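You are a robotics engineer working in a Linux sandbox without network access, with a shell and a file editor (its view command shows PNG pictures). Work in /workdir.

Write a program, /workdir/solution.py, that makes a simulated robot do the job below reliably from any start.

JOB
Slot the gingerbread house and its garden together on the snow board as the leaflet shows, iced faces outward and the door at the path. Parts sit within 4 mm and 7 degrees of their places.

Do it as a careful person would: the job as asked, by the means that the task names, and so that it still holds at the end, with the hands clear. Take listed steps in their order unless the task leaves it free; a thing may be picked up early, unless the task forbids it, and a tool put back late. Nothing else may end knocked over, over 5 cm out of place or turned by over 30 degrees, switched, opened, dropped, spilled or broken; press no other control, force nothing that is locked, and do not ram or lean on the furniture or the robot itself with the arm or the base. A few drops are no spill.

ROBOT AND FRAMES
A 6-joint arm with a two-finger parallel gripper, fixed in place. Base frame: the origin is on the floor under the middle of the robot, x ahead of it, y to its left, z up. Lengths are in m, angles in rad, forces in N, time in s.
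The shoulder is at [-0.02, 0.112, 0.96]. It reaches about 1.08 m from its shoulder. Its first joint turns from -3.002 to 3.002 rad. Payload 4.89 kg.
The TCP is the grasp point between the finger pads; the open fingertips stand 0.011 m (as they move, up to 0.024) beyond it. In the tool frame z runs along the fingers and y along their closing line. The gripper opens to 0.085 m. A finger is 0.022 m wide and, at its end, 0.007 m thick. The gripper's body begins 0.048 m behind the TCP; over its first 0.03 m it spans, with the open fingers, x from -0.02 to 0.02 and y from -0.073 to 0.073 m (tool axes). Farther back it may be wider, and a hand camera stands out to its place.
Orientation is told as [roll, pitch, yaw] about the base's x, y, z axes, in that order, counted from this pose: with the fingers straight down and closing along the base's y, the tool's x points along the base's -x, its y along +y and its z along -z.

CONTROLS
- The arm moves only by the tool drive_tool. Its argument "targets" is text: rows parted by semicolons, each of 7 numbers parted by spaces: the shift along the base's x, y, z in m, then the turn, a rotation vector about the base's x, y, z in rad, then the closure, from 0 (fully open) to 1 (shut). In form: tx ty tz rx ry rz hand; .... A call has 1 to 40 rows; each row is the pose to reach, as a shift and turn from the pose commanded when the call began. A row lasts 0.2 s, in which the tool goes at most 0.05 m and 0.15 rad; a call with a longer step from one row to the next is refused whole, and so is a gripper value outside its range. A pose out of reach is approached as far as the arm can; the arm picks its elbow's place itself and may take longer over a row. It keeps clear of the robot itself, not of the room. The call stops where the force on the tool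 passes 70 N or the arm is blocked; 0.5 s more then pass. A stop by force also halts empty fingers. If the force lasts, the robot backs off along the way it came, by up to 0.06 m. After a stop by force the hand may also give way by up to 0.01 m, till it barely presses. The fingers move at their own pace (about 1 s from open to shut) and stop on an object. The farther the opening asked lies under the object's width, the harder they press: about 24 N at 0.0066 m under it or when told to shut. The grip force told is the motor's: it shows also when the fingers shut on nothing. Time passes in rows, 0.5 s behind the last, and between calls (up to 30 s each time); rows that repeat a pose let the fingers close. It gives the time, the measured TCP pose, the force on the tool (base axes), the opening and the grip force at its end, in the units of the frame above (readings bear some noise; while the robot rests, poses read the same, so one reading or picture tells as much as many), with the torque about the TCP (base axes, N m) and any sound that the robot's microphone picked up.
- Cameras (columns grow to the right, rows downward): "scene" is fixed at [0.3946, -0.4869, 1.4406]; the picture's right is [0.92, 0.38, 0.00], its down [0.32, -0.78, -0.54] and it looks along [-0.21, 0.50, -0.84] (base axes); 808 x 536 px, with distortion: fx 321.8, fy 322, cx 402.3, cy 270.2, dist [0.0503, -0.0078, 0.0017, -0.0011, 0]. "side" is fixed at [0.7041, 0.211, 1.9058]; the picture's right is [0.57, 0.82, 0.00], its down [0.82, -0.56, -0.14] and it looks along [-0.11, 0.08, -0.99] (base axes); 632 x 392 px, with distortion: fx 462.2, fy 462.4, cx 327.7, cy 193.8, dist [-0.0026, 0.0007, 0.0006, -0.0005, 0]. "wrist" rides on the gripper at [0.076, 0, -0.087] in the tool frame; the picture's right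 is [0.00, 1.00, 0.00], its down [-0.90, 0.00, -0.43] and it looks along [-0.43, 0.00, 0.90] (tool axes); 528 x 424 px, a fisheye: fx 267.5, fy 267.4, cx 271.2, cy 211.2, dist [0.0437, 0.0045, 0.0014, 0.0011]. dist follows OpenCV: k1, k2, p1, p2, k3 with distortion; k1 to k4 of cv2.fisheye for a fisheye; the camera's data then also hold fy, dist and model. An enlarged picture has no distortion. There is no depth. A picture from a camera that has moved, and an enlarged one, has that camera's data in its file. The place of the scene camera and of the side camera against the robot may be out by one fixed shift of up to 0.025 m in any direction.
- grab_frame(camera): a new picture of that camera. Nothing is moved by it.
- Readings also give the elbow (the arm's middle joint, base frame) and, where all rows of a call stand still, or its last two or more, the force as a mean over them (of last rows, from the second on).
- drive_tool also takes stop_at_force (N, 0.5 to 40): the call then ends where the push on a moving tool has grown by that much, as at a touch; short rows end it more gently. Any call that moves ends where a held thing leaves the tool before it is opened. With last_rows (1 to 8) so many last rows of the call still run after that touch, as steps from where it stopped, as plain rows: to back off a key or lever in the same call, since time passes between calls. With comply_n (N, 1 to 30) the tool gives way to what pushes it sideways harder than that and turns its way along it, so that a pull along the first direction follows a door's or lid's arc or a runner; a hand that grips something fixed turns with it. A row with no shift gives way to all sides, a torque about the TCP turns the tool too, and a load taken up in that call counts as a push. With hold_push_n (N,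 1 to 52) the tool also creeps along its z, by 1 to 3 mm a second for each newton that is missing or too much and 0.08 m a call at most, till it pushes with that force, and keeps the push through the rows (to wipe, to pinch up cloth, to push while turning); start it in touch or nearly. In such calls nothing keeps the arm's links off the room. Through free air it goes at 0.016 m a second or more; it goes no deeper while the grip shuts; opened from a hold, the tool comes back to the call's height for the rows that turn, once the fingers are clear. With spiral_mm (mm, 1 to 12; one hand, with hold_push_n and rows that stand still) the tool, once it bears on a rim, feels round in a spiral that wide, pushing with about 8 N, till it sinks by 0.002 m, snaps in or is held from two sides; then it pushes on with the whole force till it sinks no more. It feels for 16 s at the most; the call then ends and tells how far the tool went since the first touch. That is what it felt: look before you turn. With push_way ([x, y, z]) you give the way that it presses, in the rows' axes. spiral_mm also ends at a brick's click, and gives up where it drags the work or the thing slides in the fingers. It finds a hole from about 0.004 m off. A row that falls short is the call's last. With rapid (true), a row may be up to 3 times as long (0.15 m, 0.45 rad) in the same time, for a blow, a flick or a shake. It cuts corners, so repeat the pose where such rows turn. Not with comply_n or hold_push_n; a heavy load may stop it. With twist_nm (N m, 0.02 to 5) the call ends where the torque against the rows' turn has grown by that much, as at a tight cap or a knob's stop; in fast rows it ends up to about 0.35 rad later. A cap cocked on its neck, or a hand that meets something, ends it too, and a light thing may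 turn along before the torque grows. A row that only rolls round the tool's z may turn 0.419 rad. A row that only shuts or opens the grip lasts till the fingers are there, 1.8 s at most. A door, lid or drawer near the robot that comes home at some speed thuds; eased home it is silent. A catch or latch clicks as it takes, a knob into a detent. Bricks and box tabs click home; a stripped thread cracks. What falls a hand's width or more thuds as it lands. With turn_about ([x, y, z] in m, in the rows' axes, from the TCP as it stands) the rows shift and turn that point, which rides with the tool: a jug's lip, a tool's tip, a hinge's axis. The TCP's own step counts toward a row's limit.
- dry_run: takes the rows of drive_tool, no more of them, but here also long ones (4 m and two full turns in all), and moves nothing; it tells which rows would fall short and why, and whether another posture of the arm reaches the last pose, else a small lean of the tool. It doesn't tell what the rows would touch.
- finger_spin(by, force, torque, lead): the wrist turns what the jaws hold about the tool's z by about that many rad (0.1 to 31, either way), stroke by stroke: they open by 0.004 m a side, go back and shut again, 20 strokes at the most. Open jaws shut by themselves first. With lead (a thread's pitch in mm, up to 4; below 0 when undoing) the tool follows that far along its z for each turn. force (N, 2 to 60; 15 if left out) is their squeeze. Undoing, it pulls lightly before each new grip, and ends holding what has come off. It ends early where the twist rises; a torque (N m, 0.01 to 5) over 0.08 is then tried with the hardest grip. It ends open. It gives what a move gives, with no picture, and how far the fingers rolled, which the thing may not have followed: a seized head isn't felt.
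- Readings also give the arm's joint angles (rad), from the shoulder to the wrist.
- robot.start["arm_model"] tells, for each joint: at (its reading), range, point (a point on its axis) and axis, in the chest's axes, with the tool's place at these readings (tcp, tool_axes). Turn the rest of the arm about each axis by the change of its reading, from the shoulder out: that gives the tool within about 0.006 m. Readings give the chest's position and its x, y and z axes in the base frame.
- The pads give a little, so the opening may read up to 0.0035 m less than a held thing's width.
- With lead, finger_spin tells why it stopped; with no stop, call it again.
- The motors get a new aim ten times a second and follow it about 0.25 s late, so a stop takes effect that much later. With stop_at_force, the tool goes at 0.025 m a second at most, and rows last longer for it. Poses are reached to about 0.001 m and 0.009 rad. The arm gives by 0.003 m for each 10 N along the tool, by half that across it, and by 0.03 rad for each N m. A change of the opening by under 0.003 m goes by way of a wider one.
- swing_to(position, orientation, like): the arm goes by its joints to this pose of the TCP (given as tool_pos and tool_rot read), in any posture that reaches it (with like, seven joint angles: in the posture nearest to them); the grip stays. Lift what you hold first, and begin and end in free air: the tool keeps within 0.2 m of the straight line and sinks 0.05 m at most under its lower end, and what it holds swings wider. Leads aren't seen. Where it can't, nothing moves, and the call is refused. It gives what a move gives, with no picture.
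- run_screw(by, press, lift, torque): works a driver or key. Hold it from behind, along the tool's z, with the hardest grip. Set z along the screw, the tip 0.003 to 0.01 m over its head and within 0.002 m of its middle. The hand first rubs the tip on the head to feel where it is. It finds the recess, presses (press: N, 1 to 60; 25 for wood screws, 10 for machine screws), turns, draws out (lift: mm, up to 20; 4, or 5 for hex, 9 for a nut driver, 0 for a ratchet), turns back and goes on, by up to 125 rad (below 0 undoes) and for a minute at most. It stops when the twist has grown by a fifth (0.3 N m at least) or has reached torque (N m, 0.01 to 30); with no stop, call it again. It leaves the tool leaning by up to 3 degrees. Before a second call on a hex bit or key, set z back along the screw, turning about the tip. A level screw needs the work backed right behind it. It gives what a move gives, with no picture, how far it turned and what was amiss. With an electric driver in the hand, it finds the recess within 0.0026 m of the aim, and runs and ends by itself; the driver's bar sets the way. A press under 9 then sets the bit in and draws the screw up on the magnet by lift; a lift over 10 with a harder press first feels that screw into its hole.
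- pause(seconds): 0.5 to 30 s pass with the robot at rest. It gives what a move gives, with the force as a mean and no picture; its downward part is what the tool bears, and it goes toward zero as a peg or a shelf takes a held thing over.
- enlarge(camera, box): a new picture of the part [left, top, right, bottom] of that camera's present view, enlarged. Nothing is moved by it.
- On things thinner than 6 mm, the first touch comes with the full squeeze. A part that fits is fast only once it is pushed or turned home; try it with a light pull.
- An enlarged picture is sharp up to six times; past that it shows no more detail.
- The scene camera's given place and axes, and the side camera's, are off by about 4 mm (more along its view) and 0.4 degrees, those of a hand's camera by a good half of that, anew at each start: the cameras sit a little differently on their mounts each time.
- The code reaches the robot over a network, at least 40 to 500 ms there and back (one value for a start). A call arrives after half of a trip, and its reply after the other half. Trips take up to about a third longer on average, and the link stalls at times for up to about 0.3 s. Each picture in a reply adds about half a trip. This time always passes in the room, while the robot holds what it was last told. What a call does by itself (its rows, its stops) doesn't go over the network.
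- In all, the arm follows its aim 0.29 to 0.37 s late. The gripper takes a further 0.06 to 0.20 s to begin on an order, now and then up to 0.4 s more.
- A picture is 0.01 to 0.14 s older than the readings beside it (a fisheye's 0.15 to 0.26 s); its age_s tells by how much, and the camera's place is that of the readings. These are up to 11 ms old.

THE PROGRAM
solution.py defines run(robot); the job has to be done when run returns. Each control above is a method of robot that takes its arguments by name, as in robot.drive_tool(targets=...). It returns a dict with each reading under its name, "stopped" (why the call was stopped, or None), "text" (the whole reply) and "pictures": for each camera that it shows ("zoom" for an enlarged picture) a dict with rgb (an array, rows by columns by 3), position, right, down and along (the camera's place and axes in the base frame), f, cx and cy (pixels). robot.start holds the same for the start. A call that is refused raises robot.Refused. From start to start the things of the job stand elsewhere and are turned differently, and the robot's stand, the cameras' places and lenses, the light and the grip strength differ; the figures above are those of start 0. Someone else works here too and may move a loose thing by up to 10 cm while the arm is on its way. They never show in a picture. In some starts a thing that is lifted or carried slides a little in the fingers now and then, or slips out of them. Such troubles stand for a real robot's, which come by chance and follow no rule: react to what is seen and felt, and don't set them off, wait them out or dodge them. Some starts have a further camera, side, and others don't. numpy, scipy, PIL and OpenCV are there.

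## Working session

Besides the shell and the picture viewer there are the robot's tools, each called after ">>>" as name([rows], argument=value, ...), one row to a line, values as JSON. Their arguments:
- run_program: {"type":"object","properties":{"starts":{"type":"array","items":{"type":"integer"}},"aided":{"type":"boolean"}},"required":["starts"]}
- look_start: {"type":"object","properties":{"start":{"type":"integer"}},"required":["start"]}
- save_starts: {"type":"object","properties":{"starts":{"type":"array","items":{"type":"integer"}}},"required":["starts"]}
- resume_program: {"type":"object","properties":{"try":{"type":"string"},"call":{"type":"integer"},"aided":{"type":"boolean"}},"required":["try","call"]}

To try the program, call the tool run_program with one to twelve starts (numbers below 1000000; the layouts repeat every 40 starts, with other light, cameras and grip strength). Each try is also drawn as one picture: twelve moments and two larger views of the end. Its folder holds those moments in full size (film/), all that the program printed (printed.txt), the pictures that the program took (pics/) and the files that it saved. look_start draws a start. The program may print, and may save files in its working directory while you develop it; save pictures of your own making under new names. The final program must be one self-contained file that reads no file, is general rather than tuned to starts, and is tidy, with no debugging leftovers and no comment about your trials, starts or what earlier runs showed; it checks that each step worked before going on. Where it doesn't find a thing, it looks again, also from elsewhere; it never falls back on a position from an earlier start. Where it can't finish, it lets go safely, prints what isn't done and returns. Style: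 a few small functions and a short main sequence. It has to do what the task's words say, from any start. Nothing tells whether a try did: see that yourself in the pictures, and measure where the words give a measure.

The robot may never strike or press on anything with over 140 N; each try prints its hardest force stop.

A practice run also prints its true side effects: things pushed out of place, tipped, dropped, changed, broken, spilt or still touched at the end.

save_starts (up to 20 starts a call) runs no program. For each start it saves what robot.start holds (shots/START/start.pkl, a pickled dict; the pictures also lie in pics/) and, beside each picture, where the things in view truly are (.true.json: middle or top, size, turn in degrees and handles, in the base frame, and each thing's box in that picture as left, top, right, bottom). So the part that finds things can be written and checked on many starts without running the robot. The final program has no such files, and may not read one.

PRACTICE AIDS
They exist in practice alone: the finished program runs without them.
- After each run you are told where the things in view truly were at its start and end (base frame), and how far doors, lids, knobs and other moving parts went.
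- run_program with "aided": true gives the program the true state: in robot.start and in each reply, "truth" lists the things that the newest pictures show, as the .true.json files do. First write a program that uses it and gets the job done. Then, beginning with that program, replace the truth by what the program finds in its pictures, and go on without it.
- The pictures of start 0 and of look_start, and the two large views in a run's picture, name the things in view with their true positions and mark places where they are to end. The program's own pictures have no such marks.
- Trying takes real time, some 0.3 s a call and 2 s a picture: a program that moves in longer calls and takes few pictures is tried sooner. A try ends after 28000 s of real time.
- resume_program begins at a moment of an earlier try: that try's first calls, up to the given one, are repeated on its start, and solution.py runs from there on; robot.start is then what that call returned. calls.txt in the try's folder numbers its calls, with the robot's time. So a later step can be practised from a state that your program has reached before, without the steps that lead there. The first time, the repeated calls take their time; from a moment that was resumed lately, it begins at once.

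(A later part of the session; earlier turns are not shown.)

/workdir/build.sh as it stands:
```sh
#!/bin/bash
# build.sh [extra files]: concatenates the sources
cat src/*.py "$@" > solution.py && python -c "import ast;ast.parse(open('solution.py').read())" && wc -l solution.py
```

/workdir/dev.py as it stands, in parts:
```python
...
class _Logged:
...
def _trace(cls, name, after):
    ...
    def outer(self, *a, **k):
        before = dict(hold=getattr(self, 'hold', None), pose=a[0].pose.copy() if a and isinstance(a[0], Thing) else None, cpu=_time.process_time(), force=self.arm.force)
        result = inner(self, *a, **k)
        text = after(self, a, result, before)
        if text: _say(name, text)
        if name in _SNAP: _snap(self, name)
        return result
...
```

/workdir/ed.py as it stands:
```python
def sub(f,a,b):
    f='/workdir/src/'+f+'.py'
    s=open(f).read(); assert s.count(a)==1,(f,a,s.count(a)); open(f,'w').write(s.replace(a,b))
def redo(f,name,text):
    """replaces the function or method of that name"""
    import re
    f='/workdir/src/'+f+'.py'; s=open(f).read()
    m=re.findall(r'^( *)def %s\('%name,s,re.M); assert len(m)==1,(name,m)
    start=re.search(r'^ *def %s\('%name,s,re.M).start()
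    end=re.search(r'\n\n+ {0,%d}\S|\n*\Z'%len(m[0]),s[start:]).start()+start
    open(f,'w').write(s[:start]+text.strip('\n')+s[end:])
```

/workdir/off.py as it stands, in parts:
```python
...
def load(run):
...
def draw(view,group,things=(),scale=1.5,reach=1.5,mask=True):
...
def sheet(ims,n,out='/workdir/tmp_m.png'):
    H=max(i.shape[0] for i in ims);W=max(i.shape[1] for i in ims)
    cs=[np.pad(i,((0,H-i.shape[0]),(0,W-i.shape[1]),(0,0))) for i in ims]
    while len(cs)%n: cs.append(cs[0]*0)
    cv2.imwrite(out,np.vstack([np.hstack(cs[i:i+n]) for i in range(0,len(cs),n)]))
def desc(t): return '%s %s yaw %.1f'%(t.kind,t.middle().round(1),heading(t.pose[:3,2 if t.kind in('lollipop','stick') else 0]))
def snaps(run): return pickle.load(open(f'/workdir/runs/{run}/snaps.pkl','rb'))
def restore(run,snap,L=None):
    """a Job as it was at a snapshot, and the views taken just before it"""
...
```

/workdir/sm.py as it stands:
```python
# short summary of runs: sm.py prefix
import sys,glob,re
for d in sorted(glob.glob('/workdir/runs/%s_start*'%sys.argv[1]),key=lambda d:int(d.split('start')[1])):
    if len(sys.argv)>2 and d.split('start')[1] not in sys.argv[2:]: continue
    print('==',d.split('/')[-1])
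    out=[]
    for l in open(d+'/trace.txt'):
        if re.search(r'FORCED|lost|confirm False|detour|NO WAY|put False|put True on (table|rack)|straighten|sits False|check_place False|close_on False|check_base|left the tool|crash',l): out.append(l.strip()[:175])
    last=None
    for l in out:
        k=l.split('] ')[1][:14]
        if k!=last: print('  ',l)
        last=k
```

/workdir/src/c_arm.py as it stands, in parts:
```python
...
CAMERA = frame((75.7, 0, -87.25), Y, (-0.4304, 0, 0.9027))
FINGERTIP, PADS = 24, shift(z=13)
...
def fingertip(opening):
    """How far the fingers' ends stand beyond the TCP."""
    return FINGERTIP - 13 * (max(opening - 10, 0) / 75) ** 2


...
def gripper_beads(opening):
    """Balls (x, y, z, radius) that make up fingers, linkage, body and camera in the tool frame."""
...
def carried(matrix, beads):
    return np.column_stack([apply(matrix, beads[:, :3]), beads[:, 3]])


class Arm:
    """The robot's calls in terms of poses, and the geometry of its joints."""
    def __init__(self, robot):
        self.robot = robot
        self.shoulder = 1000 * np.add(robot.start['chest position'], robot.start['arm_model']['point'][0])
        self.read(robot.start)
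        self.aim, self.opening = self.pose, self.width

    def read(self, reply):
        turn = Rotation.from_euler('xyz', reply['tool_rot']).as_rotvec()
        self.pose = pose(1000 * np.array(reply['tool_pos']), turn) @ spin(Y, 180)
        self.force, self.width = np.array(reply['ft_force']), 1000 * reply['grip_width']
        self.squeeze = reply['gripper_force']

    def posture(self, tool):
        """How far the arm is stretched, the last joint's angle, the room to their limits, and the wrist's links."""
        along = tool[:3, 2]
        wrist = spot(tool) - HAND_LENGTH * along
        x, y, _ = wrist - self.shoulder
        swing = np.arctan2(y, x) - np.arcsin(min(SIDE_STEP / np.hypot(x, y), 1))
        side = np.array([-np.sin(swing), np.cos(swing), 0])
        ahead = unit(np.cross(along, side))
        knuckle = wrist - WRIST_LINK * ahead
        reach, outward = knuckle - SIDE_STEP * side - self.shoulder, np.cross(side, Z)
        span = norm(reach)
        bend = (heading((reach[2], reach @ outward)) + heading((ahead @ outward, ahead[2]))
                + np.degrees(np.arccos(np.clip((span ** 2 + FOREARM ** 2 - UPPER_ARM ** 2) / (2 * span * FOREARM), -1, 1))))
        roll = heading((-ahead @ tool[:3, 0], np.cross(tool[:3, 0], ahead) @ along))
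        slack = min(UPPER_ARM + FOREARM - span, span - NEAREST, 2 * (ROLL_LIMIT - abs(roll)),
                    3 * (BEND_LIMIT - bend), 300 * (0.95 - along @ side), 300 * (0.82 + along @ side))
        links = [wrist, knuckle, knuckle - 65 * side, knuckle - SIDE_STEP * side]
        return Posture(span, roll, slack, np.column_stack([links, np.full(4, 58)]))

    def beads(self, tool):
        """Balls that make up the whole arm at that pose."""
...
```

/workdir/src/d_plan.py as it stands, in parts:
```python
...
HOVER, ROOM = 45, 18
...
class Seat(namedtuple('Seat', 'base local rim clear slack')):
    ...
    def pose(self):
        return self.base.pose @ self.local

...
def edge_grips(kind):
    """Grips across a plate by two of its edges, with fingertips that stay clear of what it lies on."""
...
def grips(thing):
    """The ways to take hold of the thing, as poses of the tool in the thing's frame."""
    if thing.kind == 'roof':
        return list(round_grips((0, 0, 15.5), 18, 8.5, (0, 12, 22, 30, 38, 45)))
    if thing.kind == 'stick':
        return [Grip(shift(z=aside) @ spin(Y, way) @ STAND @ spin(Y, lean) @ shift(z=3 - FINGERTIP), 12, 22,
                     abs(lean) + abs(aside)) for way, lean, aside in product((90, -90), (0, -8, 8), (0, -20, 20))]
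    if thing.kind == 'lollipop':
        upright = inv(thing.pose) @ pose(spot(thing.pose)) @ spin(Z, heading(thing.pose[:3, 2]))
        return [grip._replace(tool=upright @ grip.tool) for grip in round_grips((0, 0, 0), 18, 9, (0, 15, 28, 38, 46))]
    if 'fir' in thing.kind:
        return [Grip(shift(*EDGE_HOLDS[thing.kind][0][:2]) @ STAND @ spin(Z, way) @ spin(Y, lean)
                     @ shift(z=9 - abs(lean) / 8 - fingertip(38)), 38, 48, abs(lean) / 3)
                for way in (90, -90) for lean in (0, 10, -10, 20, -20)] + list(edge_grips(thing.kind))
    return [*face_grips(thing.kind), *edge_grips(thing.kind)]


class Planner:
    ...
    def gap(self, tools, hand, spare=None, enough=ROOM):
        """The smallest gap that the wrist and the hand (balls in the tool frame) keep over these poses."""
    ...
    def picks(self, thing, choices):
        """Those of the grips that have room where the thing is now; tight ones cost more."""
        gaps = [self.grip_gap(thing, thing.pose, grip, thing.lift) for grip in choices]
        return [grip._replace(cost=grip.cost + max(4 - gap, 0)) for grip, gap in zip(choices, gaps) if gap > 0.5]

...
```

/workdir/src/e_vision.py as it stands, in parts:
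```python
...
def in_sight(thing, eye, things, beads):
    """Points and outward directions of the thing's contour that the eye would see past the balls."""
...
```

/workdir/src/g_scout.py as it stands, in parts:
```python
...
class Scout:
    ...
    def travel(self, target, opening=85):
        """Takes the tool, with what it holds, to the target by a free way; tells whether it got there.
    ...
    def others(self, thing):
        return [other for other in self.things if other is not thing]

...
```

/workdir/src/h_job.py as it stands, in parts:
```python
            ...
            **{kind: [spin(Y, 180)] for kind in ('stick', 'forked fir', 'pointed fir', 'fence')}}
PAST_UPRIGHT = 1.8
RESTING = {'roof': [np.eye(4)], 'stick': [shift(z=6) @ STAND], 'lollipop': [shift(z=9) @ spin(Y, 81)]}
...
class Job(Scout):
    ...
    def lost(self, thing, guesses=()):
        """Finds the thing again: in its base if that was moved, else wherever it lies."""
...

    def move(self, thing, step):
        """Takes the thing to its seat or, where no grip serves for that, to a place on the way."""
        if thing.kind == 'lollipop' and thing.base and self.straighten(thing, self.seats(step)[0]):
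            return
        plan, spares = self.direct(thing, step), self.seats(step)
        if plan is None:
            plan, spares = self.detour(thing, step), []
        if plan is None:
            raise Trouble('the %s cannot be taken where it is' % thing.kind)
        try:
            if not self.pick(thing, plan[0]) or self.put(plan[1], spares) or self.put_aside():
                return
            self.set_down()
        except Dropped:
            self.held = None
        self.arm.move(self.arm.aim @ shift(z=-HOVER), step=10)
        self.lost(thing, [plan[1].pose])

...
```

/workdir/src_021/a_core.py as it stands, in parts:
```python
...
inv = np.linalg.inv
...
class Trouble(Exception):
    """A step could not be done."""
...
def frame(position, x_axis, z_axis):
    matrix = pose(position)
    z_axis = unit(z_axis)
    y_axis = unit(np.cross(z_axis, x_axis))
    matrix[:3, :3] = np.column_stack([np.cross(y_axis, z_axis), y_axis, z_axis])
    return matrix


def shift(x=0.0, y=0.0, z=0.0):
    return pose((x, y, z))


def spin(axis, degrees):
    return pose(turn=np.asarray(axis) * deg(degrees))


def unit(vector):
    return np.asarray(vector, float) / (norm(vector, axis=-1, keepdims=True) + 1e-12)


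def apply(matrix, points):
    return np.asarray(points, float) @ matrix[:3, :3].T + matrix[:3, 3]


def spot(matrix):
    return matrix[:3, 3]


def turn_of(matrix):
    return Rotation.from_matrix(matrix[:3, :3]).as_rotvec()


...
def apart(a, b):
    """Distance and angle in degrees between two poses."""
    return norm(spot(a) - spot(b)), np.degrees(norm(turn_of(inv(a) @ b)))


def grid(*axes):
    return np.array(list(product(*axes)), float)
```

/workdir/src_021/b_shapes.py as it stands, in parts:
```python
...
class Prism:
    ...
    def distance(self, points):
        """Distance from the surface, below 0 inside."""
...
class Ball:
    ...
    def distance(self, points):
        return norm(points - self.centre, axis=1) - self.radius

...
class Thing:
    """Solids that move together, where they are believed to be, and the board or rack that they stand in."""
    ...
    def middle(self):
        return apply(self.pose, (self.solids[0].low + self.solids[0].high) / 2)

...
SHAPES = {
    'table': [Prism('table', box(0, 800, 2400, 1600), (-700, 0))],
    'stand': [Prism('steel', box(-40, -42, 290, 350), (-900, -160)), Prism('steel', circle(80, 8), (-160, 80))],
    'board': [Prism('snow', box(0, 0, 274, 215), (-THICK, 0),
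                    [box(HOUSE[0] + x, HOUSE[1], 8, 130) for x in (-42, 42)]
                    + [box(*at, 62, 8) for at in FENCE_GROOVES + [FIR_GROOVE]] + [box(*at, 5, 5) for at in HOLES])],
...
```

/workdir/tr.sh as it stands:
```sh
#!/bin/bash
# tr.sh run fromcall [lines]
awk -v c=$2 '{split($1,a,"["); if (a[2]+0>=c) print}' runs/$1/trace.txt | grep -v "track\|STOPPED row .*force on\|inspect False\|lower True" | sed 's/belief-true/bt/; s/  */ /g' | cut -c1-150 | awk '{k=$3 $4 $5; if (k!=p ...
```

```bash
cd /workdir; python - <<'E'
exec(open('off.py').read())
for s in range(40):
    class F: start=pickle.load(open(f'shots/{s}/start.pkl','rb'))
    a=Arm(F); p=F.start['pictures']['wrist']
    c=inv(a.pose)@frame(1000*np.array(p['position']),p['right'],p['along']); d=inv(CAMERA)@c
    print(s,spot(c).round(1),np.degrees(turn_of(d)).round(1),p['rgb'].shape[:2],round(p['f']),p.get('model'),end=' | ' if s%2==0 else '\n')
E
grep -n "CAMERA" src/*.py | cut -c1-170
```

```text
0 [ 75.7   0.  -87.3] [-0.   0.  -0.1] (424, 528) 268 fisheye | 1 [ 75.4   0.1 -86.9] [0.1 0.  0.1] (424, 528) 268 fisheye
2 [ 75.6   0.3 -87.4] [0. 0. 0.] (424, 528) 268 fisheye | 3 [ 75.7  -0.1 -87.4] [ 0.1  0.1 -0. ] (424, 528) 268 fisheye
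4 [ 75.5   0.1 -87.2] [-0.1  0.1  0.1] (424, 528) 268 fisheye | 5 [ 76.1  -0.2 -87.4] [ 0.   0.  -0.1] (424, 528) 268 fisheye
6 [ 75.7  -0.1 -87.2] [-0.1  0.  -0.1] (424, 528) 268 fisheye | 7 [ 75.7  -0.2 -87.4] [-0.   0.1  0.1] (424, 528) 268 fisheye
8 [ 75.9   0.  -87.3] [0.  0.1 0. ] (424, 528) 268 fisheye | 9 [ 75.7   0.1 -87.5] [ 0.   0.  -0.1] (424, 528) 268 fisheye
10 [ 75.7  -0.  -87.1] [-0.   0.1 -0. ] (424, 528) 268 fisheye | 11 [ 75.7   0.2 -87.2] [-0.1 -0.1 -0. ] (424, 528) 268 fisheye
12 [ 75.6   0.2 -87.4] [-0. -0. -0.] (424, 528) 268 fisheye | 13 [ 76.   -0.  -87.2] [-0. -0.  0.] (424, 528) 268 fisheye
14 [ 74.1   0.1 -83.9] [ 0.  0. -0.] (424, 528) 268 fisheye | 15 [ 76.    0.  -87.3] [ 0.1 -0.   0. ] (424, 528) 268 fisheye
16 [ 75.8   0.3 -87.4] [ 0.  -0.  -0.1] (424, 528) 268 fisheye | 17 [ 75.5   0.  -87.4] [ 0. -0. -0.] (424, 528) 268 fisheye
18 [ 75.5   0.  -87.2] [-0.1  0.   0. ] (424, 528) 268 fisheye | 19 [ 76.2   0.2 -87.3] [ 0. -0. -0.] (424, 528) 268 fisheye
20 [ 75.9   0.  -87. ] [ 0. -0. -0.] (424, 528) 268 fisheye | 21 [ 75.7  -0.2 -87.4] [-0.  0.  0.] (424, 528) 268 fisheye
22 [ 75.4  -0.  -87.3] [ 0.  -0.   0.1] (424, 528) 268 fisheye | 23 [ 75.5   0.2 -87.1] [-0.  -0.1  0.1] (424, 528) 268 fisheye
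24 [ 75.8   0.1 -87.1] [-0.1 -0.1  0.1] (424, 528) 268 fisheye | 25 [ 75.6  -0.1 -87.3] [-0.  -0.1 -0.1] (424, 528) 268 fisheye
26 [ 75.5   0.1 -87.3] [0.1 0.  0. ] (424, 528) 268 fisheye | 27 [ 75.8  -0.3 -87. ] [-0.1 -0.   0. ] (424, 528) 268 fisheye
28 [ 75.9   0.1 -87.1] [-0.1 -0.  -0. ] (424, 528) 268 fisheye | 29 [ 75.8  -0.2 -87.2] [0.1 0.1 0. ] (424, 528) 268 fisheye
30 [ 75.7   0.  -87.2] [-0.  -0.   0.1] (424, 528) 268 fisheye | 31 [ 75.6   0.1 -87.1] [0.  0.  0.1] (424, 528) 268 fisheye
32 [ 75.7   0.2 -87.2] [-0.  -0.1 -0. ] (424, 528) 268 fisheye | 33 [ 75.6   0.3 -87.1] [-0.  0. -0.] (424, 528) 268 fisheye
34 [ 75.8   0.2 -87.3] [0.1 0.  0.1] (424, 528) 268 fisheye | 35 [ 75.7   0.2 -87.4] [-0. -0. -0.] (424, 528) 268 fisheye
36 [ 75.8  -0.2 -87.3] [ 0.1 -0.  -0. ] (424, 528) 268 fisheye | 37 [ 75.7   0.4 -87.4] [-0.1  0.  -0.1] (424, 528) 268 fisheye
38 [ 75.6   0.  -87.1] [ 0.1  0.  -0.1] (424, 528) 268 fisheye | 39 [ 75.6  -0.2 -87.4] [-0.1 -0.   0.1] (424, 528) 268 fisheye
src/c_arm.py:6:CAMERA = frame((75.7, 0, -87.25), Y, (-0.4304, 0, 0.9027))
src/e_vision.py:32:        camera = (self.arm.pose @ CAMERA if self.name == 'wrist' else self.whole.told) @ self.mount
src/e_vision.py:52:        self.tool = self.told @ inv(CAMERA) if eye.name == 'wrist' else eye.arm.pose
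src/g_scout.py:57:            camera = tool @ CAMERA
src/g_scout.py:75:        sights = np.reshape([unit(spot(tool @ CAMERA) - thing.middle()) for tool in options], (-1, 3))
src/g_scout.py:77:            len(in_sight(thing, spot(tool @ CAMERA), self.things, carried(tool, gripper_beads(85)))[0])
src/h_job.py:114:                eyes = [spot(tool @ CAMERA)] + [spot(self.scene.whole.camera())] * self.scene_works
```

```bash
cd /workdir; python - <<'E'
from ed import *
sub('c_arm',"CAMERA = frame((75.7, 0, -87.25), Y, (-0.4304, 0, 0.9027))\n","")
sub('c_arm',"""        self.aim, self.opening = self.pose, self.width

""","""        self.aim, self.opening, self.camera, self.camera_readings = self.pose, self.width, None, []

""")
sub('c_arm','''    def posture(self, tool):''','''    def read_camera(self, told):
        """Refines where the hand camera sits in the tool frame, from one more of its told places."""
        self.camera_readings.append(inv(self.pose) @ told)
        mean = np.mean(self.camera_readings, 0)
        self.camera = frame(spot(mean), mean[:3, 0], mean[:3, 2])

    def posture(self, tool):''')
sub('e_vision',"self.arm.pose @ CAMERA if","self.arm.pose @ self.arm.camera if")
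sub('e_vision',"""        self.tool = self.told @ inv(CAMERA) if eye.name == 'wrist' else eye.arm.pose
""","""        self.tool = eye.arm.pose
        if eye.name == 'wrist':
            eye.arm.read_camera(self.told)
            self.tool = self.told @ inv(eye.arm.camera)
""")
sub('g_scout',"camera = tool @ CAMERA","camera = tool @ self.arm.camera")
sub('g_scout',"""        sights = np.reshape([unit(spot(tool @ CAMERA) - thing.middle()) for tool in options], (-1, 3))
""","""        eyes = np.reshape([spot(tool @ self.arm.camera) for tool in options], (-1, 3))
        sights = unit(eyes - thing.middle())
""")
sub('g_scout',"""            len(in_sight(thing, spot(tool @ CAMERA), self.things, carried(tool, gripper_beads(85)))[0])
            * (1 - apart(tool, self.arm.aim)[1] / 500) for tool in options]""","""            len(in_sight(thing, eye, self.things, carried(tool, gripper_beads(85)))[0])
            * (1 - apart(tool, self.arm.aim)[1] / 500) for tool, eye in zip(options, eyes)]""")
sub('h_job',"spot(tool @ CAMERA)","spot(tool @ self.arm.camera)")
E
./tr.sh 023_start15 327 40 | grep -v "confirm\|lost"; python - <<'E'
exec(open('/workdir/off.py').read())
run='023_start15'
L=load(run); S=snaps(run); ims=[]
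for s in [s for s in S if s['label']=='check_place' and s['call']>327][:4]:
    job,V=restore(run,s,L); t=[t for t in job.things if t.kind=='forked fir'][0]
    ims+=[draw(V[0],[t],job.others(t),scale=420/V[0].rgb.shape[1])]
sheet(ims,4)
E
```

```text
[327 t673] direct forked fir [717.1 114.2 759.8] yaw -144.8: lean 30>60 cpu 0.1
[330 t680] check_place True moved [ 0.06 0.32 -0.01] [-0. 0. 0.06] bt [-1.1 -0.5 0.8] tilt 90
[333 t686] close_on True width 38.2 squeeze 10.3 force [-0.5 -0.4 0. ]
[334 t688] showing_pose from hover [ 70. 142.] cpu 0.6
[335 t690] drive_tool STOPPED row 3: the held thing left the tool; the commande [] [0.2, -1.8, 1.8]
[355 t742] direct forked fir [719.2 118.5 762.5] yaw 39.6: lean 45>30 cpu 0.1
[358 t750] check_place True moved [ 0.18 1.18 -0.48] [-0.04 -0.02 -0.1 ] bt [-1.4 0.6 0.4] tilt 73
[362 t756] close_on True width 37.9 squeeze 7.6 force [ 0.5 -0.4 -0.5]
[363 t758] drive_tool STOPPED row 6: the held thing left the tool; the commande [] [0.4, 0.6, -0.4]
[381 t804] direct forked fir [727.8 117.4 760. ] yaw -136.6: lean 30>60 cpu 0.1
[384 t811] check_place True moved [ 0.39 0.53 -0.05] [-0. -0. 0.09] bt [-0.8 -0.4 0.1] tilt 90
[389 t823] close_on False width 34.7 squeeze 0.1 force [0.5 0.1 0.7]
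[410 t873] direct forked fir [735.2 110.9 759.3] yaw 58.8: lean 52>30 cpu 0.1
[413 t880] check_place True moved [ 0.23 1.17 -0.36] [0.01 0.04 0.08] bt [-1.8 0.7 1.2] tilt 80
[416 t886] close_on True width 38.1 squeeze 10.5 force [ 0.2 0.2 -0.5]
[417 t887] drive_tool STOPPED row 6: the held thing left the tool; the commande [] [0.2, -0.4, 0.2]
[435 t929] detour forked fir [754.9 91.2 751.7] yaw 99.4: NONE cpu 0.0
```

View /workdir/tmp_m.png

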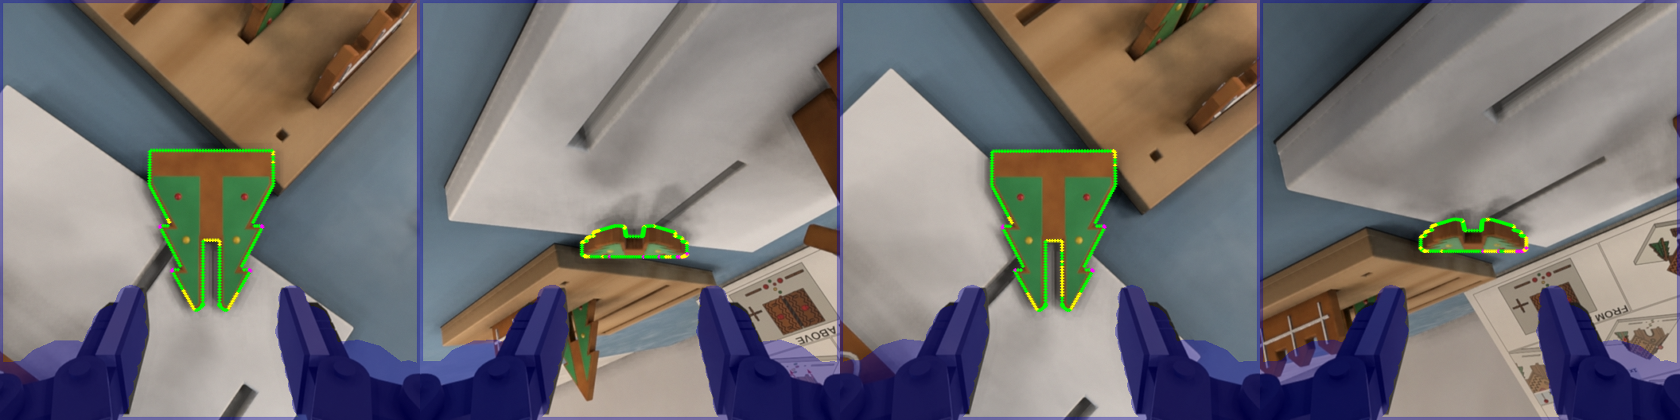

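```bash
cd /workdir; python - <<'E'
exec(open('off.py').read())
for k in ('wall','window gable','door gable','forked fir','pointed fir','fence'):
    s=SHAPES[k][0]; g=grid(np.arange(-70,70,.5),np.arange(0,120,.5),[0]); g=g[s.distance(g)<0]
    print(k,g.mean(0),len(g)/4)
E
grep -h "put True on table\|direct" runs/02[0-3]_start*/trace.txt | grep "lean 9\|lean 7\|lean 8" | cut -c1-110 | head -20
```

```text
wall [-0.01 35.79  0.  ] 8871.25
window gable [-0.01 45.49  0.  ] 9797.0
door gable [-0.02 48.81  0.  ] 8651.5
forked fir [-0.   29.27  0.  ] 3003.5
pointed fir [-0.01 30.75  0.  ] 2472.5
fence [-0.01 19.61  0.  ] 2267.25
[59 t139] direct wall [487.7 300.2 743.5] yaw 90.0: lean 90>60 cpu 0.5
[83 t181] direct wall [487.4 300.2 743.5] yaw 89.9: lean 90>60 cpu 0.9
[145 t319] direct door gable [492.2 450.  743.3] yaw -90.0: lean 90>0 cpu 0.5
[169 t364] direct door gable [492.2 450.  743.3] yaw -90.0: lean 90>0 cpu 0.3
[156 t371] direct window gable [392.  500.5 743.3] yaw -90.0: lean 90>0 cpu 0.2
[181 t415] direct window gable [392.  500.5 743.3] yaw -90.0: lean 90>0 cpu 0.1
[59 t148] direct wall [487.6 300.2 743.5] yaw 90.0: lean 90>60 cpu 0.9
[82 t187] direct wall [487.6 300.2 743.5] yaw 90.0: lean 90>60 cpu 0.6
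[85 t199] direct wall [487.6 300.2 743.5] yaw 90.0: lean 90>60 cpu 0.6
[105 t259] direct wall [487.6 300.2 743.5] yaw 90.0: lean 90>60 cpu 0.5
[131 t297] direct wall [487.6 300.2 743.5] yaw 90.0: lean 90>60 cpu 0.5
[127 t305] direct window gable [392.  500.6 743.4] yaw -90.0: lean 90>0 cpu 0.3
[149 t346] direct window gable [392.  500.6 743.4] yaw -90.0: lean 90>0 cpu 0.3
[194 t419] direct door gable [391.6 400.1 743.6] yaw 90.0: lean 90>45 cpu 0.3
[214 t456] direct door gable [391.6 400.1 743.6] yaw 90.0: lean 90>45 cpu 0.3
[103 t210] direct wall [387.2 575.2 743.9] yaw -90.0: lean 90>30 cpu 0.5
[126 t249] direct wall [387.2 575.2 743.9] yaw -90.0: lean 90>30 cpu 0.6
[115 t231] direct window gable [541.4 400.  743. ] yaw -90.0: lean 90>0 cpu 0.1
[139 t276] direct window gable [541.4 400.  743. ] yaw -90.0: lean 90>0 cpu 0.1
[155 t316] direct door gable [441. 650. 743.] yaw -90.0: lean 90>30 cpu 0.4
```

```bash
cd /workdir; python - <<'E'
from ed import *
sub('d_plan',"""                     @ shift(z=9 - abs(lean) / 8 - fingertip(38)), 38, 48, abs(lean) / 3)
                for way in (90, -90) for lean in (0, 10, -10, 20, -20)] + list(edge_grips(thing.kind))""",
"""                     @ shift(z=9 - min(abs(lean), 20) / 8 - fingertip(38)), 38, 48, abs(lean) / 3.5)
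                for way in (90, -90) for lean in range(-60, 61, 10)] + list(edge_grips(thing.kind))""")
sub('h_job','''    def move(self, thing, step):''','''    def drag(self, thing):
        """Slides the thing under a fingertip to where the fingers have more room for it; tells whether it could."""
        column, options = thing.middle() + np.outer(np.arange(30), Z), []
        top, others = column[thing.distance(column, 1) < 0.1][-1], self.others(thing)
        for yaw, flip in product(range(0, 360, 30), (1, -1)):
            way = spin(Z, yaw)[:3, 0] * DRAG
            tool = frame(top - way / 4, flip * way, -Z) @ shift(z=-FINGERTIP)
            shifted = Thing(thing.kind, pose(0.6 * way) @ thing.pose)
            room = [other.gap(carried(shifted.pose, thing.beads()), 15) for other in others]
            if min(room) > -1.5 and self.top.distance(shifted.middle()[None])[0] < -30 \\
                    and self.planner.gap([tool, pose(way) @ tool], gripper_beads(0), thing) > 0.5:
                options.append((sum(room), tool, way))
        if options:
            _, tool, way = max(options, key=lambda option: option[0])
            if self.travel(tool @ shift(z=-10), 0):
                self.arm.move(tool @ shift(z=4), step=1, stop_at_force=2)
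                pressed = self.arm.aim @ shift(z=1.2)
                self.arm.move(pressed, pose(way) @ pressed, step=3, stop_at_force=12)
                self.arm.move(self.arm.aim @ shift(z=-HOVER), step=10)
                self.lost(thing)
                return True
        return False

    def move(self, thing, step):''')
sub('h_job',"""        if plan is None:
            raise Trouble('the %s cannot be taken where it is' % thing.kind)
""","""        if plan is None:
            if not self.drag(thing):
                raise Trouble('the %s cannot be taken where it is' % thing.kind)
            return
""")
sub('h_job',"PAST_UPRIGHT = 1.8","PAST_UPRIGHT, DRAG = 1.8, 30")
E
cat >> dev.py <<'E'
_trace(Job, 'drag', lambda j, a, r, b: 'held thing %s moved %s' % (r, (a[0].middle() - apply(b['pose'], apply(inv(a[0].pose), a[0].middle()))).round()))
_trace(Job, 'set_down', lambda j, a, r, b: 'held thing')
E
sed -i "s/^_FORCE, _FORCE_COUNT = .*/_FORCE, _FORCE_COUNT = [], 2/" dev.py; sed -i 's/straighten|/straighten|drag|set_down|/' sm.py; ./build.sh dev.py; cat > t38.py <<'E'
exec(open('off.py').read())
for run in ('023_start17','023_start15'):
    L=load(run); s=[s for s in snaps(run) if s['label'] in('lost','direct','do')][-1]
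    job,V=restore(run,s,L)
    t=[t for t in job.things if t.kind==('lollipop' if '17' in run else 'forked fir')]; t=max(t,key=lambda t:t.middle()[1])
    print(desc(t),len(job.planner.picks(t,grips(t))))
    def tr(tool,o): print('travel',spot(tool),tool[:3,0]); return False
    job.travel=tr; print(job.drag(t))
E
python t38.py
```

```text
1886 solution.py
lollipop [732.5 338.1 749.4] yaw -17.8 6
travel [732.47 345.61 792.36] [-0. -1.  0.]
False
forked fir [754.9  91.2 751.7] yaw 99.4 0
travel [747.38  91.21 788.65] [-1.  0.  0.]
False
```

>>> run_program(starts=[57,54,69,74,49,55], aided=true)

```text
start 57: the program ran to its end; ended at 1138 s after 559 calls; force stops 0; side effects: none; picture: runs/024_start57/film.png
truly, at the start (base frame, m): gingerbread side wall middle [0.748, 0.427, 0.782], turned -87.0 degrees; gingerbread door gable middle [0.797, 0.43, 0.801], turned -87.0 degrees; gingerbread roof panel middle [0.807, 0.61, 0.752], turned -104.0 degrees; gingerbread fence middle [0.648, 0.421, 0.767], turned -87.0 degrees; forked fir half middle [0.698, 0.424, 0.783], turned -87.0 degrees; red lollipop middle [0.716, 0.344, 0.753], turned 70.0 degrees; gingerbread side wall middle [0.734, -0.083, 0.782], turned -91.0 degrees; gingerbread window gable middle [0.784, -0.084, 0.801], turned -91.0 degrees; gingerbread roof panel middle [0.782, -0.297, 0.752], turned 149.0 degrees; gingerbread fence middle [0.634, -0.08, 0.767], turned -91.0 degrees; pointed fir half middle [0.684, -0.082, 0.785], turned -91.0 degrees; red lollipop middle [0.882, 0.072, 0.746], turned 70.0 degrees; peppermint stick middle [0.589, -0.263, 0.754], turned 15.0 degrees; biscuit rack middle [0.709, -0.082, 0.748], turned -91.0 degrees; grooved snow board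 middle [0.74, 0.15, 0.748], turned -90.0 degrees; wooden rest middle [0.589, -0.263, 0.747], turned 14.0 degrees
truly, at the end (base frame, m): gingerbread side wall middle [0.773, 0.214, 0.782], turned -180.0 degrees; gingerbread door gable middle [0.727, 0.172, 0.812], turned -90.0 degrees; gingerbread roof panel middle [0.774, 0.216, 0.841], turned 90.0 degrees; gingerbread fence middle [0.658, 0.246, 0.767], turned -90.0 degrees; forked fir half middle [0.731, 0.053, 0.784], turned -90.0 degrees; red lollipop middle [0.659, 0.199, 0.773], turned -151.0 degrees; gingerbread side wall middle [0.774, 0.13, 0.782], turned 0.0 degrees; gingerbread window gable middle [0.821, 0.172, 0.812], turned 90.0 degrees; gingerbread roof panel middle [0.773, 0.128, 0.841], turned -90.0 degrees; gingerbread fence middle [0.658, 0.097, 0.767], turned -90.0 degrees; pointed fir half middle [0.731, 0.054, 0.796], turned -180.0 degrees; red lollipop middle [0.659, 0.145, 0.772], turned 75.0 degrees; peppermint stick middle [0.774, 0.172, 0.874], turned 90.0 degrees; grooved snow board middle [0.74, 0.15, 0.748], turned -90.0 degrees; biscuit rack middle [0.709, -0.082, 0.748], turned -92.0 degrees; biscuit rack middle [0.723, 0.425, 0.748], turned -87.0 degrees
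[211] lost found roof [ 703.3 -334.7  743.6] yaw 151.1 z-axis [-0. -0.  1.] y-axis [-0.48 -0.88 -0.  ] belief-true [ 0.3 -0.7  0.1] tilt 0 cpu 22
[245] drive_tool STOPPED row 6: the held thing left the tool; the commande [] [-0.6, -0.8, -0.5]
[262] lost found stick [ 590.1 -262.6  755.3] yaw 104.0 z-axis [-0.24  0.97  0.  ] y-axis [ 0. -0.  1.] belief-true [0.1 0.4 1.3] tilt 90 cpu 8
[361] detour lollipop [732.6 338.  749.2] yaw -18.0: NONE cpu 2.3
[383] lost found lollipop [725.6 320.7 749.9] yaw 18.7 z-axis [0.94 0.32 0.16] y-axis [-0.32  0.95 -0.  ] belief-true [ 0.3 -0.1  1. ] tilt 81 cpu 20
[383] drag held thing True moved [ -7. -17.   1.]
[462] straighten held thing True

start 54: the program ran to its end; ended at 1061 s after 513 calls; force stops 0; side effects: none; picture: runs/024_start54/film.png
truly, at the start (base frame, m): gingerbread side wall middle [0.579, 0.548, 0.782], turned -95.0 degrees; gingerbread door gable middle [0.629, 0.543, 0.801], turned -95.0 degrees; gingerbread roof panel middle [0.532, 0.75, 0.752], turned 118.0 degrees; gingerbread fence middle [0.479, 0.557, 0.767], turned -95.0 degrees; forked fir half middle [0.529, 0.552, 0.783], turned -95.0 degrees; red lollipop middle [0.395, 0.474, 0.746], turned 67.0 degrees; gingerbread side wall middle [0.542, 0.055, 0.782], turned -90.0 degrees; gingerbread window gable middle [0.592, 0.055, 0.801], turned -90.0 degrees; gingerbread roof panel middle [0.718, -0.141, 0.752], turned 95.0 degrees; gingerbread fence middle [0.442, 0.054, 0.767], turned -90.0 degrees; pointed fir half middle [0.492, 0.055, 0.785], turned -90.0 degrees; red lollipop middle [0.548, -0.073, 0.746], turned -60.0 degrees; peppermint stick middle [0.456, -0.124, 0.754], turned -8.0 degrees; biscuit rack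 middle [0.517, 0.055, 0.748], turned -90.0 degrees; grooved snow board middle [0.59, 0.3, 0.748], turned -90.0 degrees; wooden rest middle [0.456, -0.124, 0.747], turned -8.0 degrees
truly, at the end (base frame, m): gingerbread side wall middle [0.624, 0.364, 0.782], turned 180.0 degrees; gingerbread door gable middle [0.577, 0.322, 0.812], turned -90.0 degrees; gingerbread roof panel middle [0.623, 0.366, 0.841], turned 90.0 degrees; gingerbread fence middle [0.508, 0.398, 0.767], turned -90.0 degrees; forked fir half middle [0.58, 0.203, 0.783], turned -90.0 degrees; red lollipop middle [0.508, 0.348, 0.772], turned 76.0 degrees; gingerbread side wall middle [0.624, 0.28, 0.782], turned 0.0 degrees; gingerbread window gable middle [0.671, 0.322, 0.812], turned 90.0 degrees; gingerbread roof panel middle [0.624, 0.278, 0.841], turned -90.0 degrees; gingerbread fence middle [0.508, 0.247, 0.767], turned -90.0 degrees; pointed fir half middle [0.579, 0.203, 0.796], turned 0.0 degrees; red lollipop middle [0.508, 0.296, 0.772], turned 165.0 degrees; peppermint stick middle [0.624, 0.322, 0.874], turned 90.0 degrees; grooved snow board middle [0.59, 0.3, 0.748], turned -90.0 degrees; biscuit rack middle [0.517, 0.055, 0.748], turned -90.0 degrees; biscuit rack middle [0.554, 0.55, 0.748], turned -95.0 degrees
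[133] drive_tool STOPPED row 2: the held thing left the tool; the commande [] [-0.8, -0.5, 0.5]
[151] lost found door gable [628.9 543.7 801.7] yaw -95.5 z-axis [-1.   0.1 -0. ] y-axis [-0.  0.  1.] belief-true [-0.1 -0.3  0.7] tilt 0 cpu 13
[202] lost found roof [539.7 818.9 743.6] yaw 117.2 z-axis [-0.  0.  1.] y-axis [-0.89 -0.46  0.  ] belief-true [-0.3 -0.1  0.1] tilt 0 cpu 22

start 69: the program ran to its end; ended at 241 s after 122 calls; force stops 0; side effects: none; picture: runs/024_start69/film.png
truly, at the start (base frame, m): gingerbread side wall middle [0.858, 0.437, 0.782], turned -74.0 degrees; gingerbread door gable middle [0.906, 0.45, 0.801], turned -74.0 degrees; gingerbread roof panel middle [0.897, 0.633, 0.752], turned 154.0 degrees; gingerbread fence middle [0.762, 0.409, 0.767], turned -74.0 degrees; forked fir half middle [0.81, 0.423, 0.783], turned -74.0 degrees; red lollipop middle [0.618, 0.089, 0.746], turned -84.0 degrees; gingerbread side wall middle [0.854, -0.12, 0.782], turned -98.0 degrees; gingerbread window gable middle [0.903, -0.127, 0.801], turned -98.0 degrees; gingerbread roof panel middle [0.902, -0.303, 0.752], turned 0.0 degrees; gingerbread fence middle [0.755, -0.106, 0.767], turned -98.0 degrees; pointed fir half middle [0.804, -0.113, 0.785], turned -98.0 degrees; red lollipop middle [0.632, -0.138, 0.746], turned 53.0 degrees; peppermint stick middle [0.642, -0.241, 0.754], turned -14.0 degrees; grooved snow board middle [0.79, 0.15, 0.748], turned -90.0 degrees; biscuit rack middle [0.834, 0.43, 0.748], turned -74.0 degrees
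truly, at the end (base frame, m): gingerbread side wall middle [0.824, 0.214, 0.782], turned 180.0 degrees; gingerbread door gable middle [0.906, 0.45, 0.801], turned -74.0 degrees; gingerbread roof panel middle [0.897, 0.633, 0.752], turned 154.0 degrees; gingerbread fence middle [0.762, 0.409, 0.767], turned -74.0 degrees; forked fir half middle [0.81, 0.423, 0.783], turned -74.0 degrees; red lollipop middle [0.618, 0.089, 0.746], turned -84.0 degrees; gingerbread side wall middle [0.824, 0.13, 0.782], turned 0.0 degrees; gingerbread window gable middle [0.871, 0.173, 0.812], turned 90.0 degrees; gingerbread roof panel middle [0.902, -0.303, 0.752], turned 0.0 degrees; gingerbread fence middle [0.755, -0.106, 0.767], turned -98.0 degrees; pointed fir half middle [0.804, -0.113, 0.785], turned -98.0 degrees; red lollipop middle [0.632, -0.138, 0.746], turned 53.0 degrees; peppermint stick middle [0.642, -0.241, 0.754], turned -14.0 degrees; grooved snow board middle [0.79, 0.15, 0.748], turned -90.0 degrees; leaflet middle [1.094, 0.067, 0.873], turned -86.0 degrees; biscuit rack middle [0.834, 0.43, 0.748], turned -74.0 degrees
[121] detour door gable [906.  450.  801.1] yaw -74.0: NONE cpu 0.1
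[121] drag held thing False moved [0. 0. 0.]
Stopped, because the door gable cannot be taken where it is.
Not done: door gable, roof, roof, stick, forked fir, pointed fir, lollipop, lollipop, fence, fence

start 74: the program ran to its end; ended at 1100 s after 507 calls; force stops 0; side effects: none; picture: runs/024_start74/film.png
truly, at the start (base frame, m): gingerbread side wall middle [0.814, 0.431, 0.782], turned -90.0 degrees; gingerbread door gable middle [0.864, 0.431, 0.801], turned -90.0 degrees; gingerbread roof panel middle [0.855, 0.613, 0.752], turned -1.0 degrees; gingerbread fence middle [0.714, 0.431, 0.767], turned -90.0 degrees; forked fir half middle [0.764, 0.431, 0.783], turned -90.0 degrees; red lollipop middle [0.718, 0.515, 0.755], turned -71.0 degrees; gingerbread side wall middle [0.823, -0.045, 0.782], turned -93.0 degrees; gingerbread window gable middle [0.873, -0.048, 0.801], turned -93.0 degrees; gingerbread roof panel middle [0.817, -0.238, 0.752], turned -163.0 degrees; gingerbread fence middle [0.723, -0.039, 0.767], turned -93.0 degrees; pointed fir half middle [0.773, -0.042, 0.785], turned -93.0 degrees; red lollipop middle [0.637, -0.027, 0.746], turned 10.0 degrees; peppermint stick middle [0.673, -0.237, 0.754], turned 29.0 degrees; wooden rest middle [0.673, -0.237, 0.747], turned 28.0 degrees; biscuit rack middle [0.798, -0.044, 0.748], turned -93.0 degrees; grooved snow board middle [0.79, 0.2, 0.748], turned -90.0 degrees
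truly, at the end (base frame, m): gingerbread side wall middle [0.824, 0.264, 0.782], turned 180.0 degrees; gingerbread door gable middle [0.777, 0.221, 0.812], turned -90.0 degrees; gingerbread roof panel middle [0.824, 0.265, 0.841], turned 90.0 degrees; gingerbread fence middle [0.708, 0.297, 0.767], turned -90.0 degrees; forked fir half middle [0.78, 0.103, 0.783], turned -90.0 degrees; red lollipop middle [0.707, 0.249, 0.772], turned -172.0 degrees; gingerbread side wall middle [0.824, 0.18, 0.782], turned 0.0 degrees; gingerbread window gable middle [0.872, 0.221, 0.812], turned 90.0 degrees; gingerbread roof panel middle [0.824, 0.177, 0.841], turned -90.0 degrees; gingerbread fence middle [0.708, 0.147, 0.767], turned -90.0 degrees; pointed fir half middle [0.78, 0.103, 0.796], turned -180.0 degrees; red lollipop middle [0.708, 0.196, 0.772], turned 59.0 degrees; peppermint stick middle [0.825, 0.221, 0.874], turned 90.0 degrees; grooved snow board middle [0.79, 0.2, 0.748], turned -90.0 degrees; biscuit rack middle [0.798, -0.044, 0.748], turned -93.0 degrees; biscuit rack middle [0.789, 0.431, 0.748], turned -90.0 degrees
[299] detour lollipop [732.5 507.6 751.5] yaw -36.6: NONE cpu 0.3
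[321] lost found lollipop [657.6 594.5 749.8] yaw 107.0 z-axis [-0.29  0.94  0.15] y-axis [-0.96 -0.29  0.  ] belief-true [-0.  -0.9  1. ] tilt 81 cpu 19
[321] drag held thing True moved [-75.  87.  -2.]
[331] drive_tool STOPPED row 9: the held thing left the tool; the commande [] [0.9, 0.2, -0.3]
[349] lost found lollipop [641.6 532.8 749.8] yaw 118.8 z-axis [-0.48  0.87  0.15] y-axis [-0.88 -0.48  0.  ] belief-true [-0.6 -0.2  1. ] tilt 81 cpu 40
[389] straighten held thing True

start 49: the program ran to its end; ended at 1430 s after 602 calls; force stops 0; side effects: none; picture: runs/024_start49/film.png
truly, at the start (base frame, m): gingerbread side wall middle [0.668, 0.509, 0.782], turned -82.0 degrees; gingerbread door gable middle [0.717, 0.515, 0.801], turned -82.0 degrees; gingerbread roof panel middle [0.508, 0.733, 0.752], turned 128.0 degrees; gingerbread fence middle [0.569, 0.495, 0.767], turned -82.0 degrees; forked fir half middle [0.618, 0.502, 0.783], turned -82.0 degrees; red lollipop middle [0.741, 0.273, 0.746], turned 177.0 degrees; gingerbread side wall middle [0.658, -0.017, 0.782], turned -75.0 degrees; gingerbread window gable middle [0.707, -0.004, 0.801], turned -75.0 degrees; gingerbread roof panel middle [0.636, -0.24, 0.752], turned 158.0 degrees; gingerbread fence middle [0.562, -0.042, 0.767], turned -75.0 degrees; pointed fir half middle [0.61, -0.03, 0.785], turned -75.0 degrees; red lollipop middle [0.446, 0.273, 0.746], turned -170.0 degrees; peppermint stick middle [0.477, -0.083, 0.754], turned -15.0 degrees; grooved snow board middle [0.59, 0.25, 0.748], turned -90.0 degrees; biscuit rack middle [0.643, 0.505, 0.748], turned -82.0 degrees
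truly, at the end (base frame, m): gingerbread side wall middle [0.624, 0.314, 0.782], turned 180.0 degrees; gingerbread door gable middle [0.578, 0.273, 0.812], turned -90.0 degrees; gingerbread roof panel middle [0.624, 0.316, 0.841], turned 89.0 degrees; gingerbread fence middle [0.508, 0.346, 0.767], turned -90.0 degrees; forked fir half middle [0.58, 0.154, 0.783], turned -90.0 degrees; red lollipop middle [0.508, 0.246, 0.772], turned 18.0 degrees; gingerbread side wall middle [0.624, 0.23, 0.782], turned 0.0 degrees; gingerbread window gable middle [0.672, 0.272, 0.812], turned 90.0 degrees; gingerbread roof panel middle [0.626, 0.228, 0.841], turned -91.0 degrees; gingerbread fence middle [0.508, 0.197, 0.767], turned -90.0 degrees; pointed fir half middle [0.579, 0.154, 0.796], turned 0.0 degrees; red lollipop middle [0.507, 0.299, 0.773], turned 166.0 degrees; peppermint stick middle [0.624, 0.272, 0.874], turned 89.0 degrees; grooved snow board middle [0.59, 0.25, 0.748], turned -90.0 degrees; biscuit rack middle [0.634, -0.023, 0.748], turned -75.0 degrees; wooden rest middle [0.477, -0.083, 0.747], turned -16.0 degrees
[389] drive_tool STOPPED row 19: the held thing left the tool; the command [] [1.0, -0.8, 0.2]
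[406] lost found lollipop [551.1 217.2 765.8] yaw 158.5 z-axis [-0.91  0.36  0.19] y-axis [-0.37 -0.93 -0.  ] belief-true [-0.  -0.4  0.3] tilt 81 cpu 73
[406] detour lollipop [551.1 217.2 765.8] yaw 158.5: lean 15>17 cpu 1.4
[410] detour lollipop [551.6 217.7 765.4] yaw 154.1: lean 15>10 cpu 1.5
[513] drive_tool STOPPED row 12: the held thing left the tool; the command [] [-0.3, -0.2, 0.2]
[534] lost found fence [548.5 -11.9 779. ] yaw -91.5 z-axis [-1.    0.03 -0.  ] y-axis [-0.  0.  1.] belief-true [0.5 0.1 1. ] tilt 0 cpu 10

start 55: the program ran to its end; ended at 144 s after 61 calls; force stops 0; side effects: none; picture: runs/024_start55/film.png
truly, at the start (base frame, m): gingerbread side wall middle [0.774, 0.499, 0.782], turned -96.0 degrees; gingerbread door gable middle [0.823, 0.493, 0.801], turned -96.0 degrees; gingerbread roof panel middle [0.851, 0.695, 0.752], turned 47.0 degrees; gingerbread fence middle [0.674, 0.51, 0.767], turned -96.0 degrees; forked fir half middle [0.724, 0.505, 0.783], turned -96.0 degrees; red lollipop middle [0.57, 0.523, 0.746], turned 134.0 degrees; gingerbread side wall middle [0.807, -0.016, 0.782], turned -99.0 degrees; gingerbread window gable middle [0.857, -0.024, 0.801], turned -99.0 degrees; gingerbread roof panel middle [0.767, -0.184, 0.752], turned 101.0 degrees; gingerbread fence middle [0.708, -0.001, 0.767], turned -99.0 degrees; pointed fir half middle [0.758, -0.009, 0.785], turned -99.0 degrees; red lollipop middle [0.596, 0.046, 0.746], turned 52.0 degrees; peppermint stick middle [0.619, -0.171, 0.754], turned -30.0 degrees; wooden rest middle [0.619, -0.171, 0.747], turned -30.0 degrees; biscuit rack middle [0.782, -0.012, 0.748], turned -99.0 degrees
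truly, at the end (base frame, m): gingerbread side wall middle [0.798, 0.495, 0.779], turned -96.0 degrees; gingerbread door gable middle [0.829, 0.493, 0.801], turned -96.0 degrees; gingerbread roof panel middle [0.851, 0.695, 0.752], turned 47.0 degrees; gingerbread fence middle [0.674, 0.51, 0.767], turned -96.0 degrees; forked fir half middle [0.724, 0.505, 0.783], turned -96.0 degrees; red lollipop middle [0.57, 0.523, 0.746], turned 134.0 degrees; gingerbread side wall middle [0.807, -0.016, 0.782], turned -99.0 degrees; gingerbread window gable middle [0.857, -0.024, 0.801], turned -99.0 degrees; gingerbread roof panel middle [0.767, -0.184, 0.752], turned 101.0 degrees; gingerbread fence middle [0.708, -0.001, 0.767], turned -99.0 degrees; pointed fir half middle [0.758, -0.009, 0.785], turned -99.0 degrees; red lollipop middle [0.596, 0.046, 0.746], turned 52.0 degrees; peppermint stick middle [0.619, -0.171, 0.754], turned -30.0 degrees; biscuit rack middle [0.749, 0.502, 0.748], turned -96.0 degrees; grooved snow board middle [0.74, 0.25, 0.748], turned -90.0 degrees
[38] drive_tool STOPPED row 7: the held thing left the tool; the commande [] [-0.7, 0.2, 0.1]
[60] lost found wall [797.5 495.5 779.3] yaw -96.4 z-axis [-0.69  0.08  0.72] y-axis [ 0.72 -0.08  0.69] belief-true [-0.5  0.5  0.3] tilt 46 cpu 12
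[60] detour wall [797.5 495.5 779.3] yaw -96.4: NONE cpu 0.2
[60] drag held thing False moved [ 0. -0. -0.]
Stopped, because the wall cannot be taken where it is.
Not done: wall, wall, window gable, door gable, roof, roof, stick, forked fir, pointed fir, lollipop, lollipop, fence, fence
```

```bash
cd /workdir; ls runs/024_start57
```

```text
calls.txt
film
film.png
log.pkl
pics
printed.txt
snaps.pkl
solution.py
trace.txt
```

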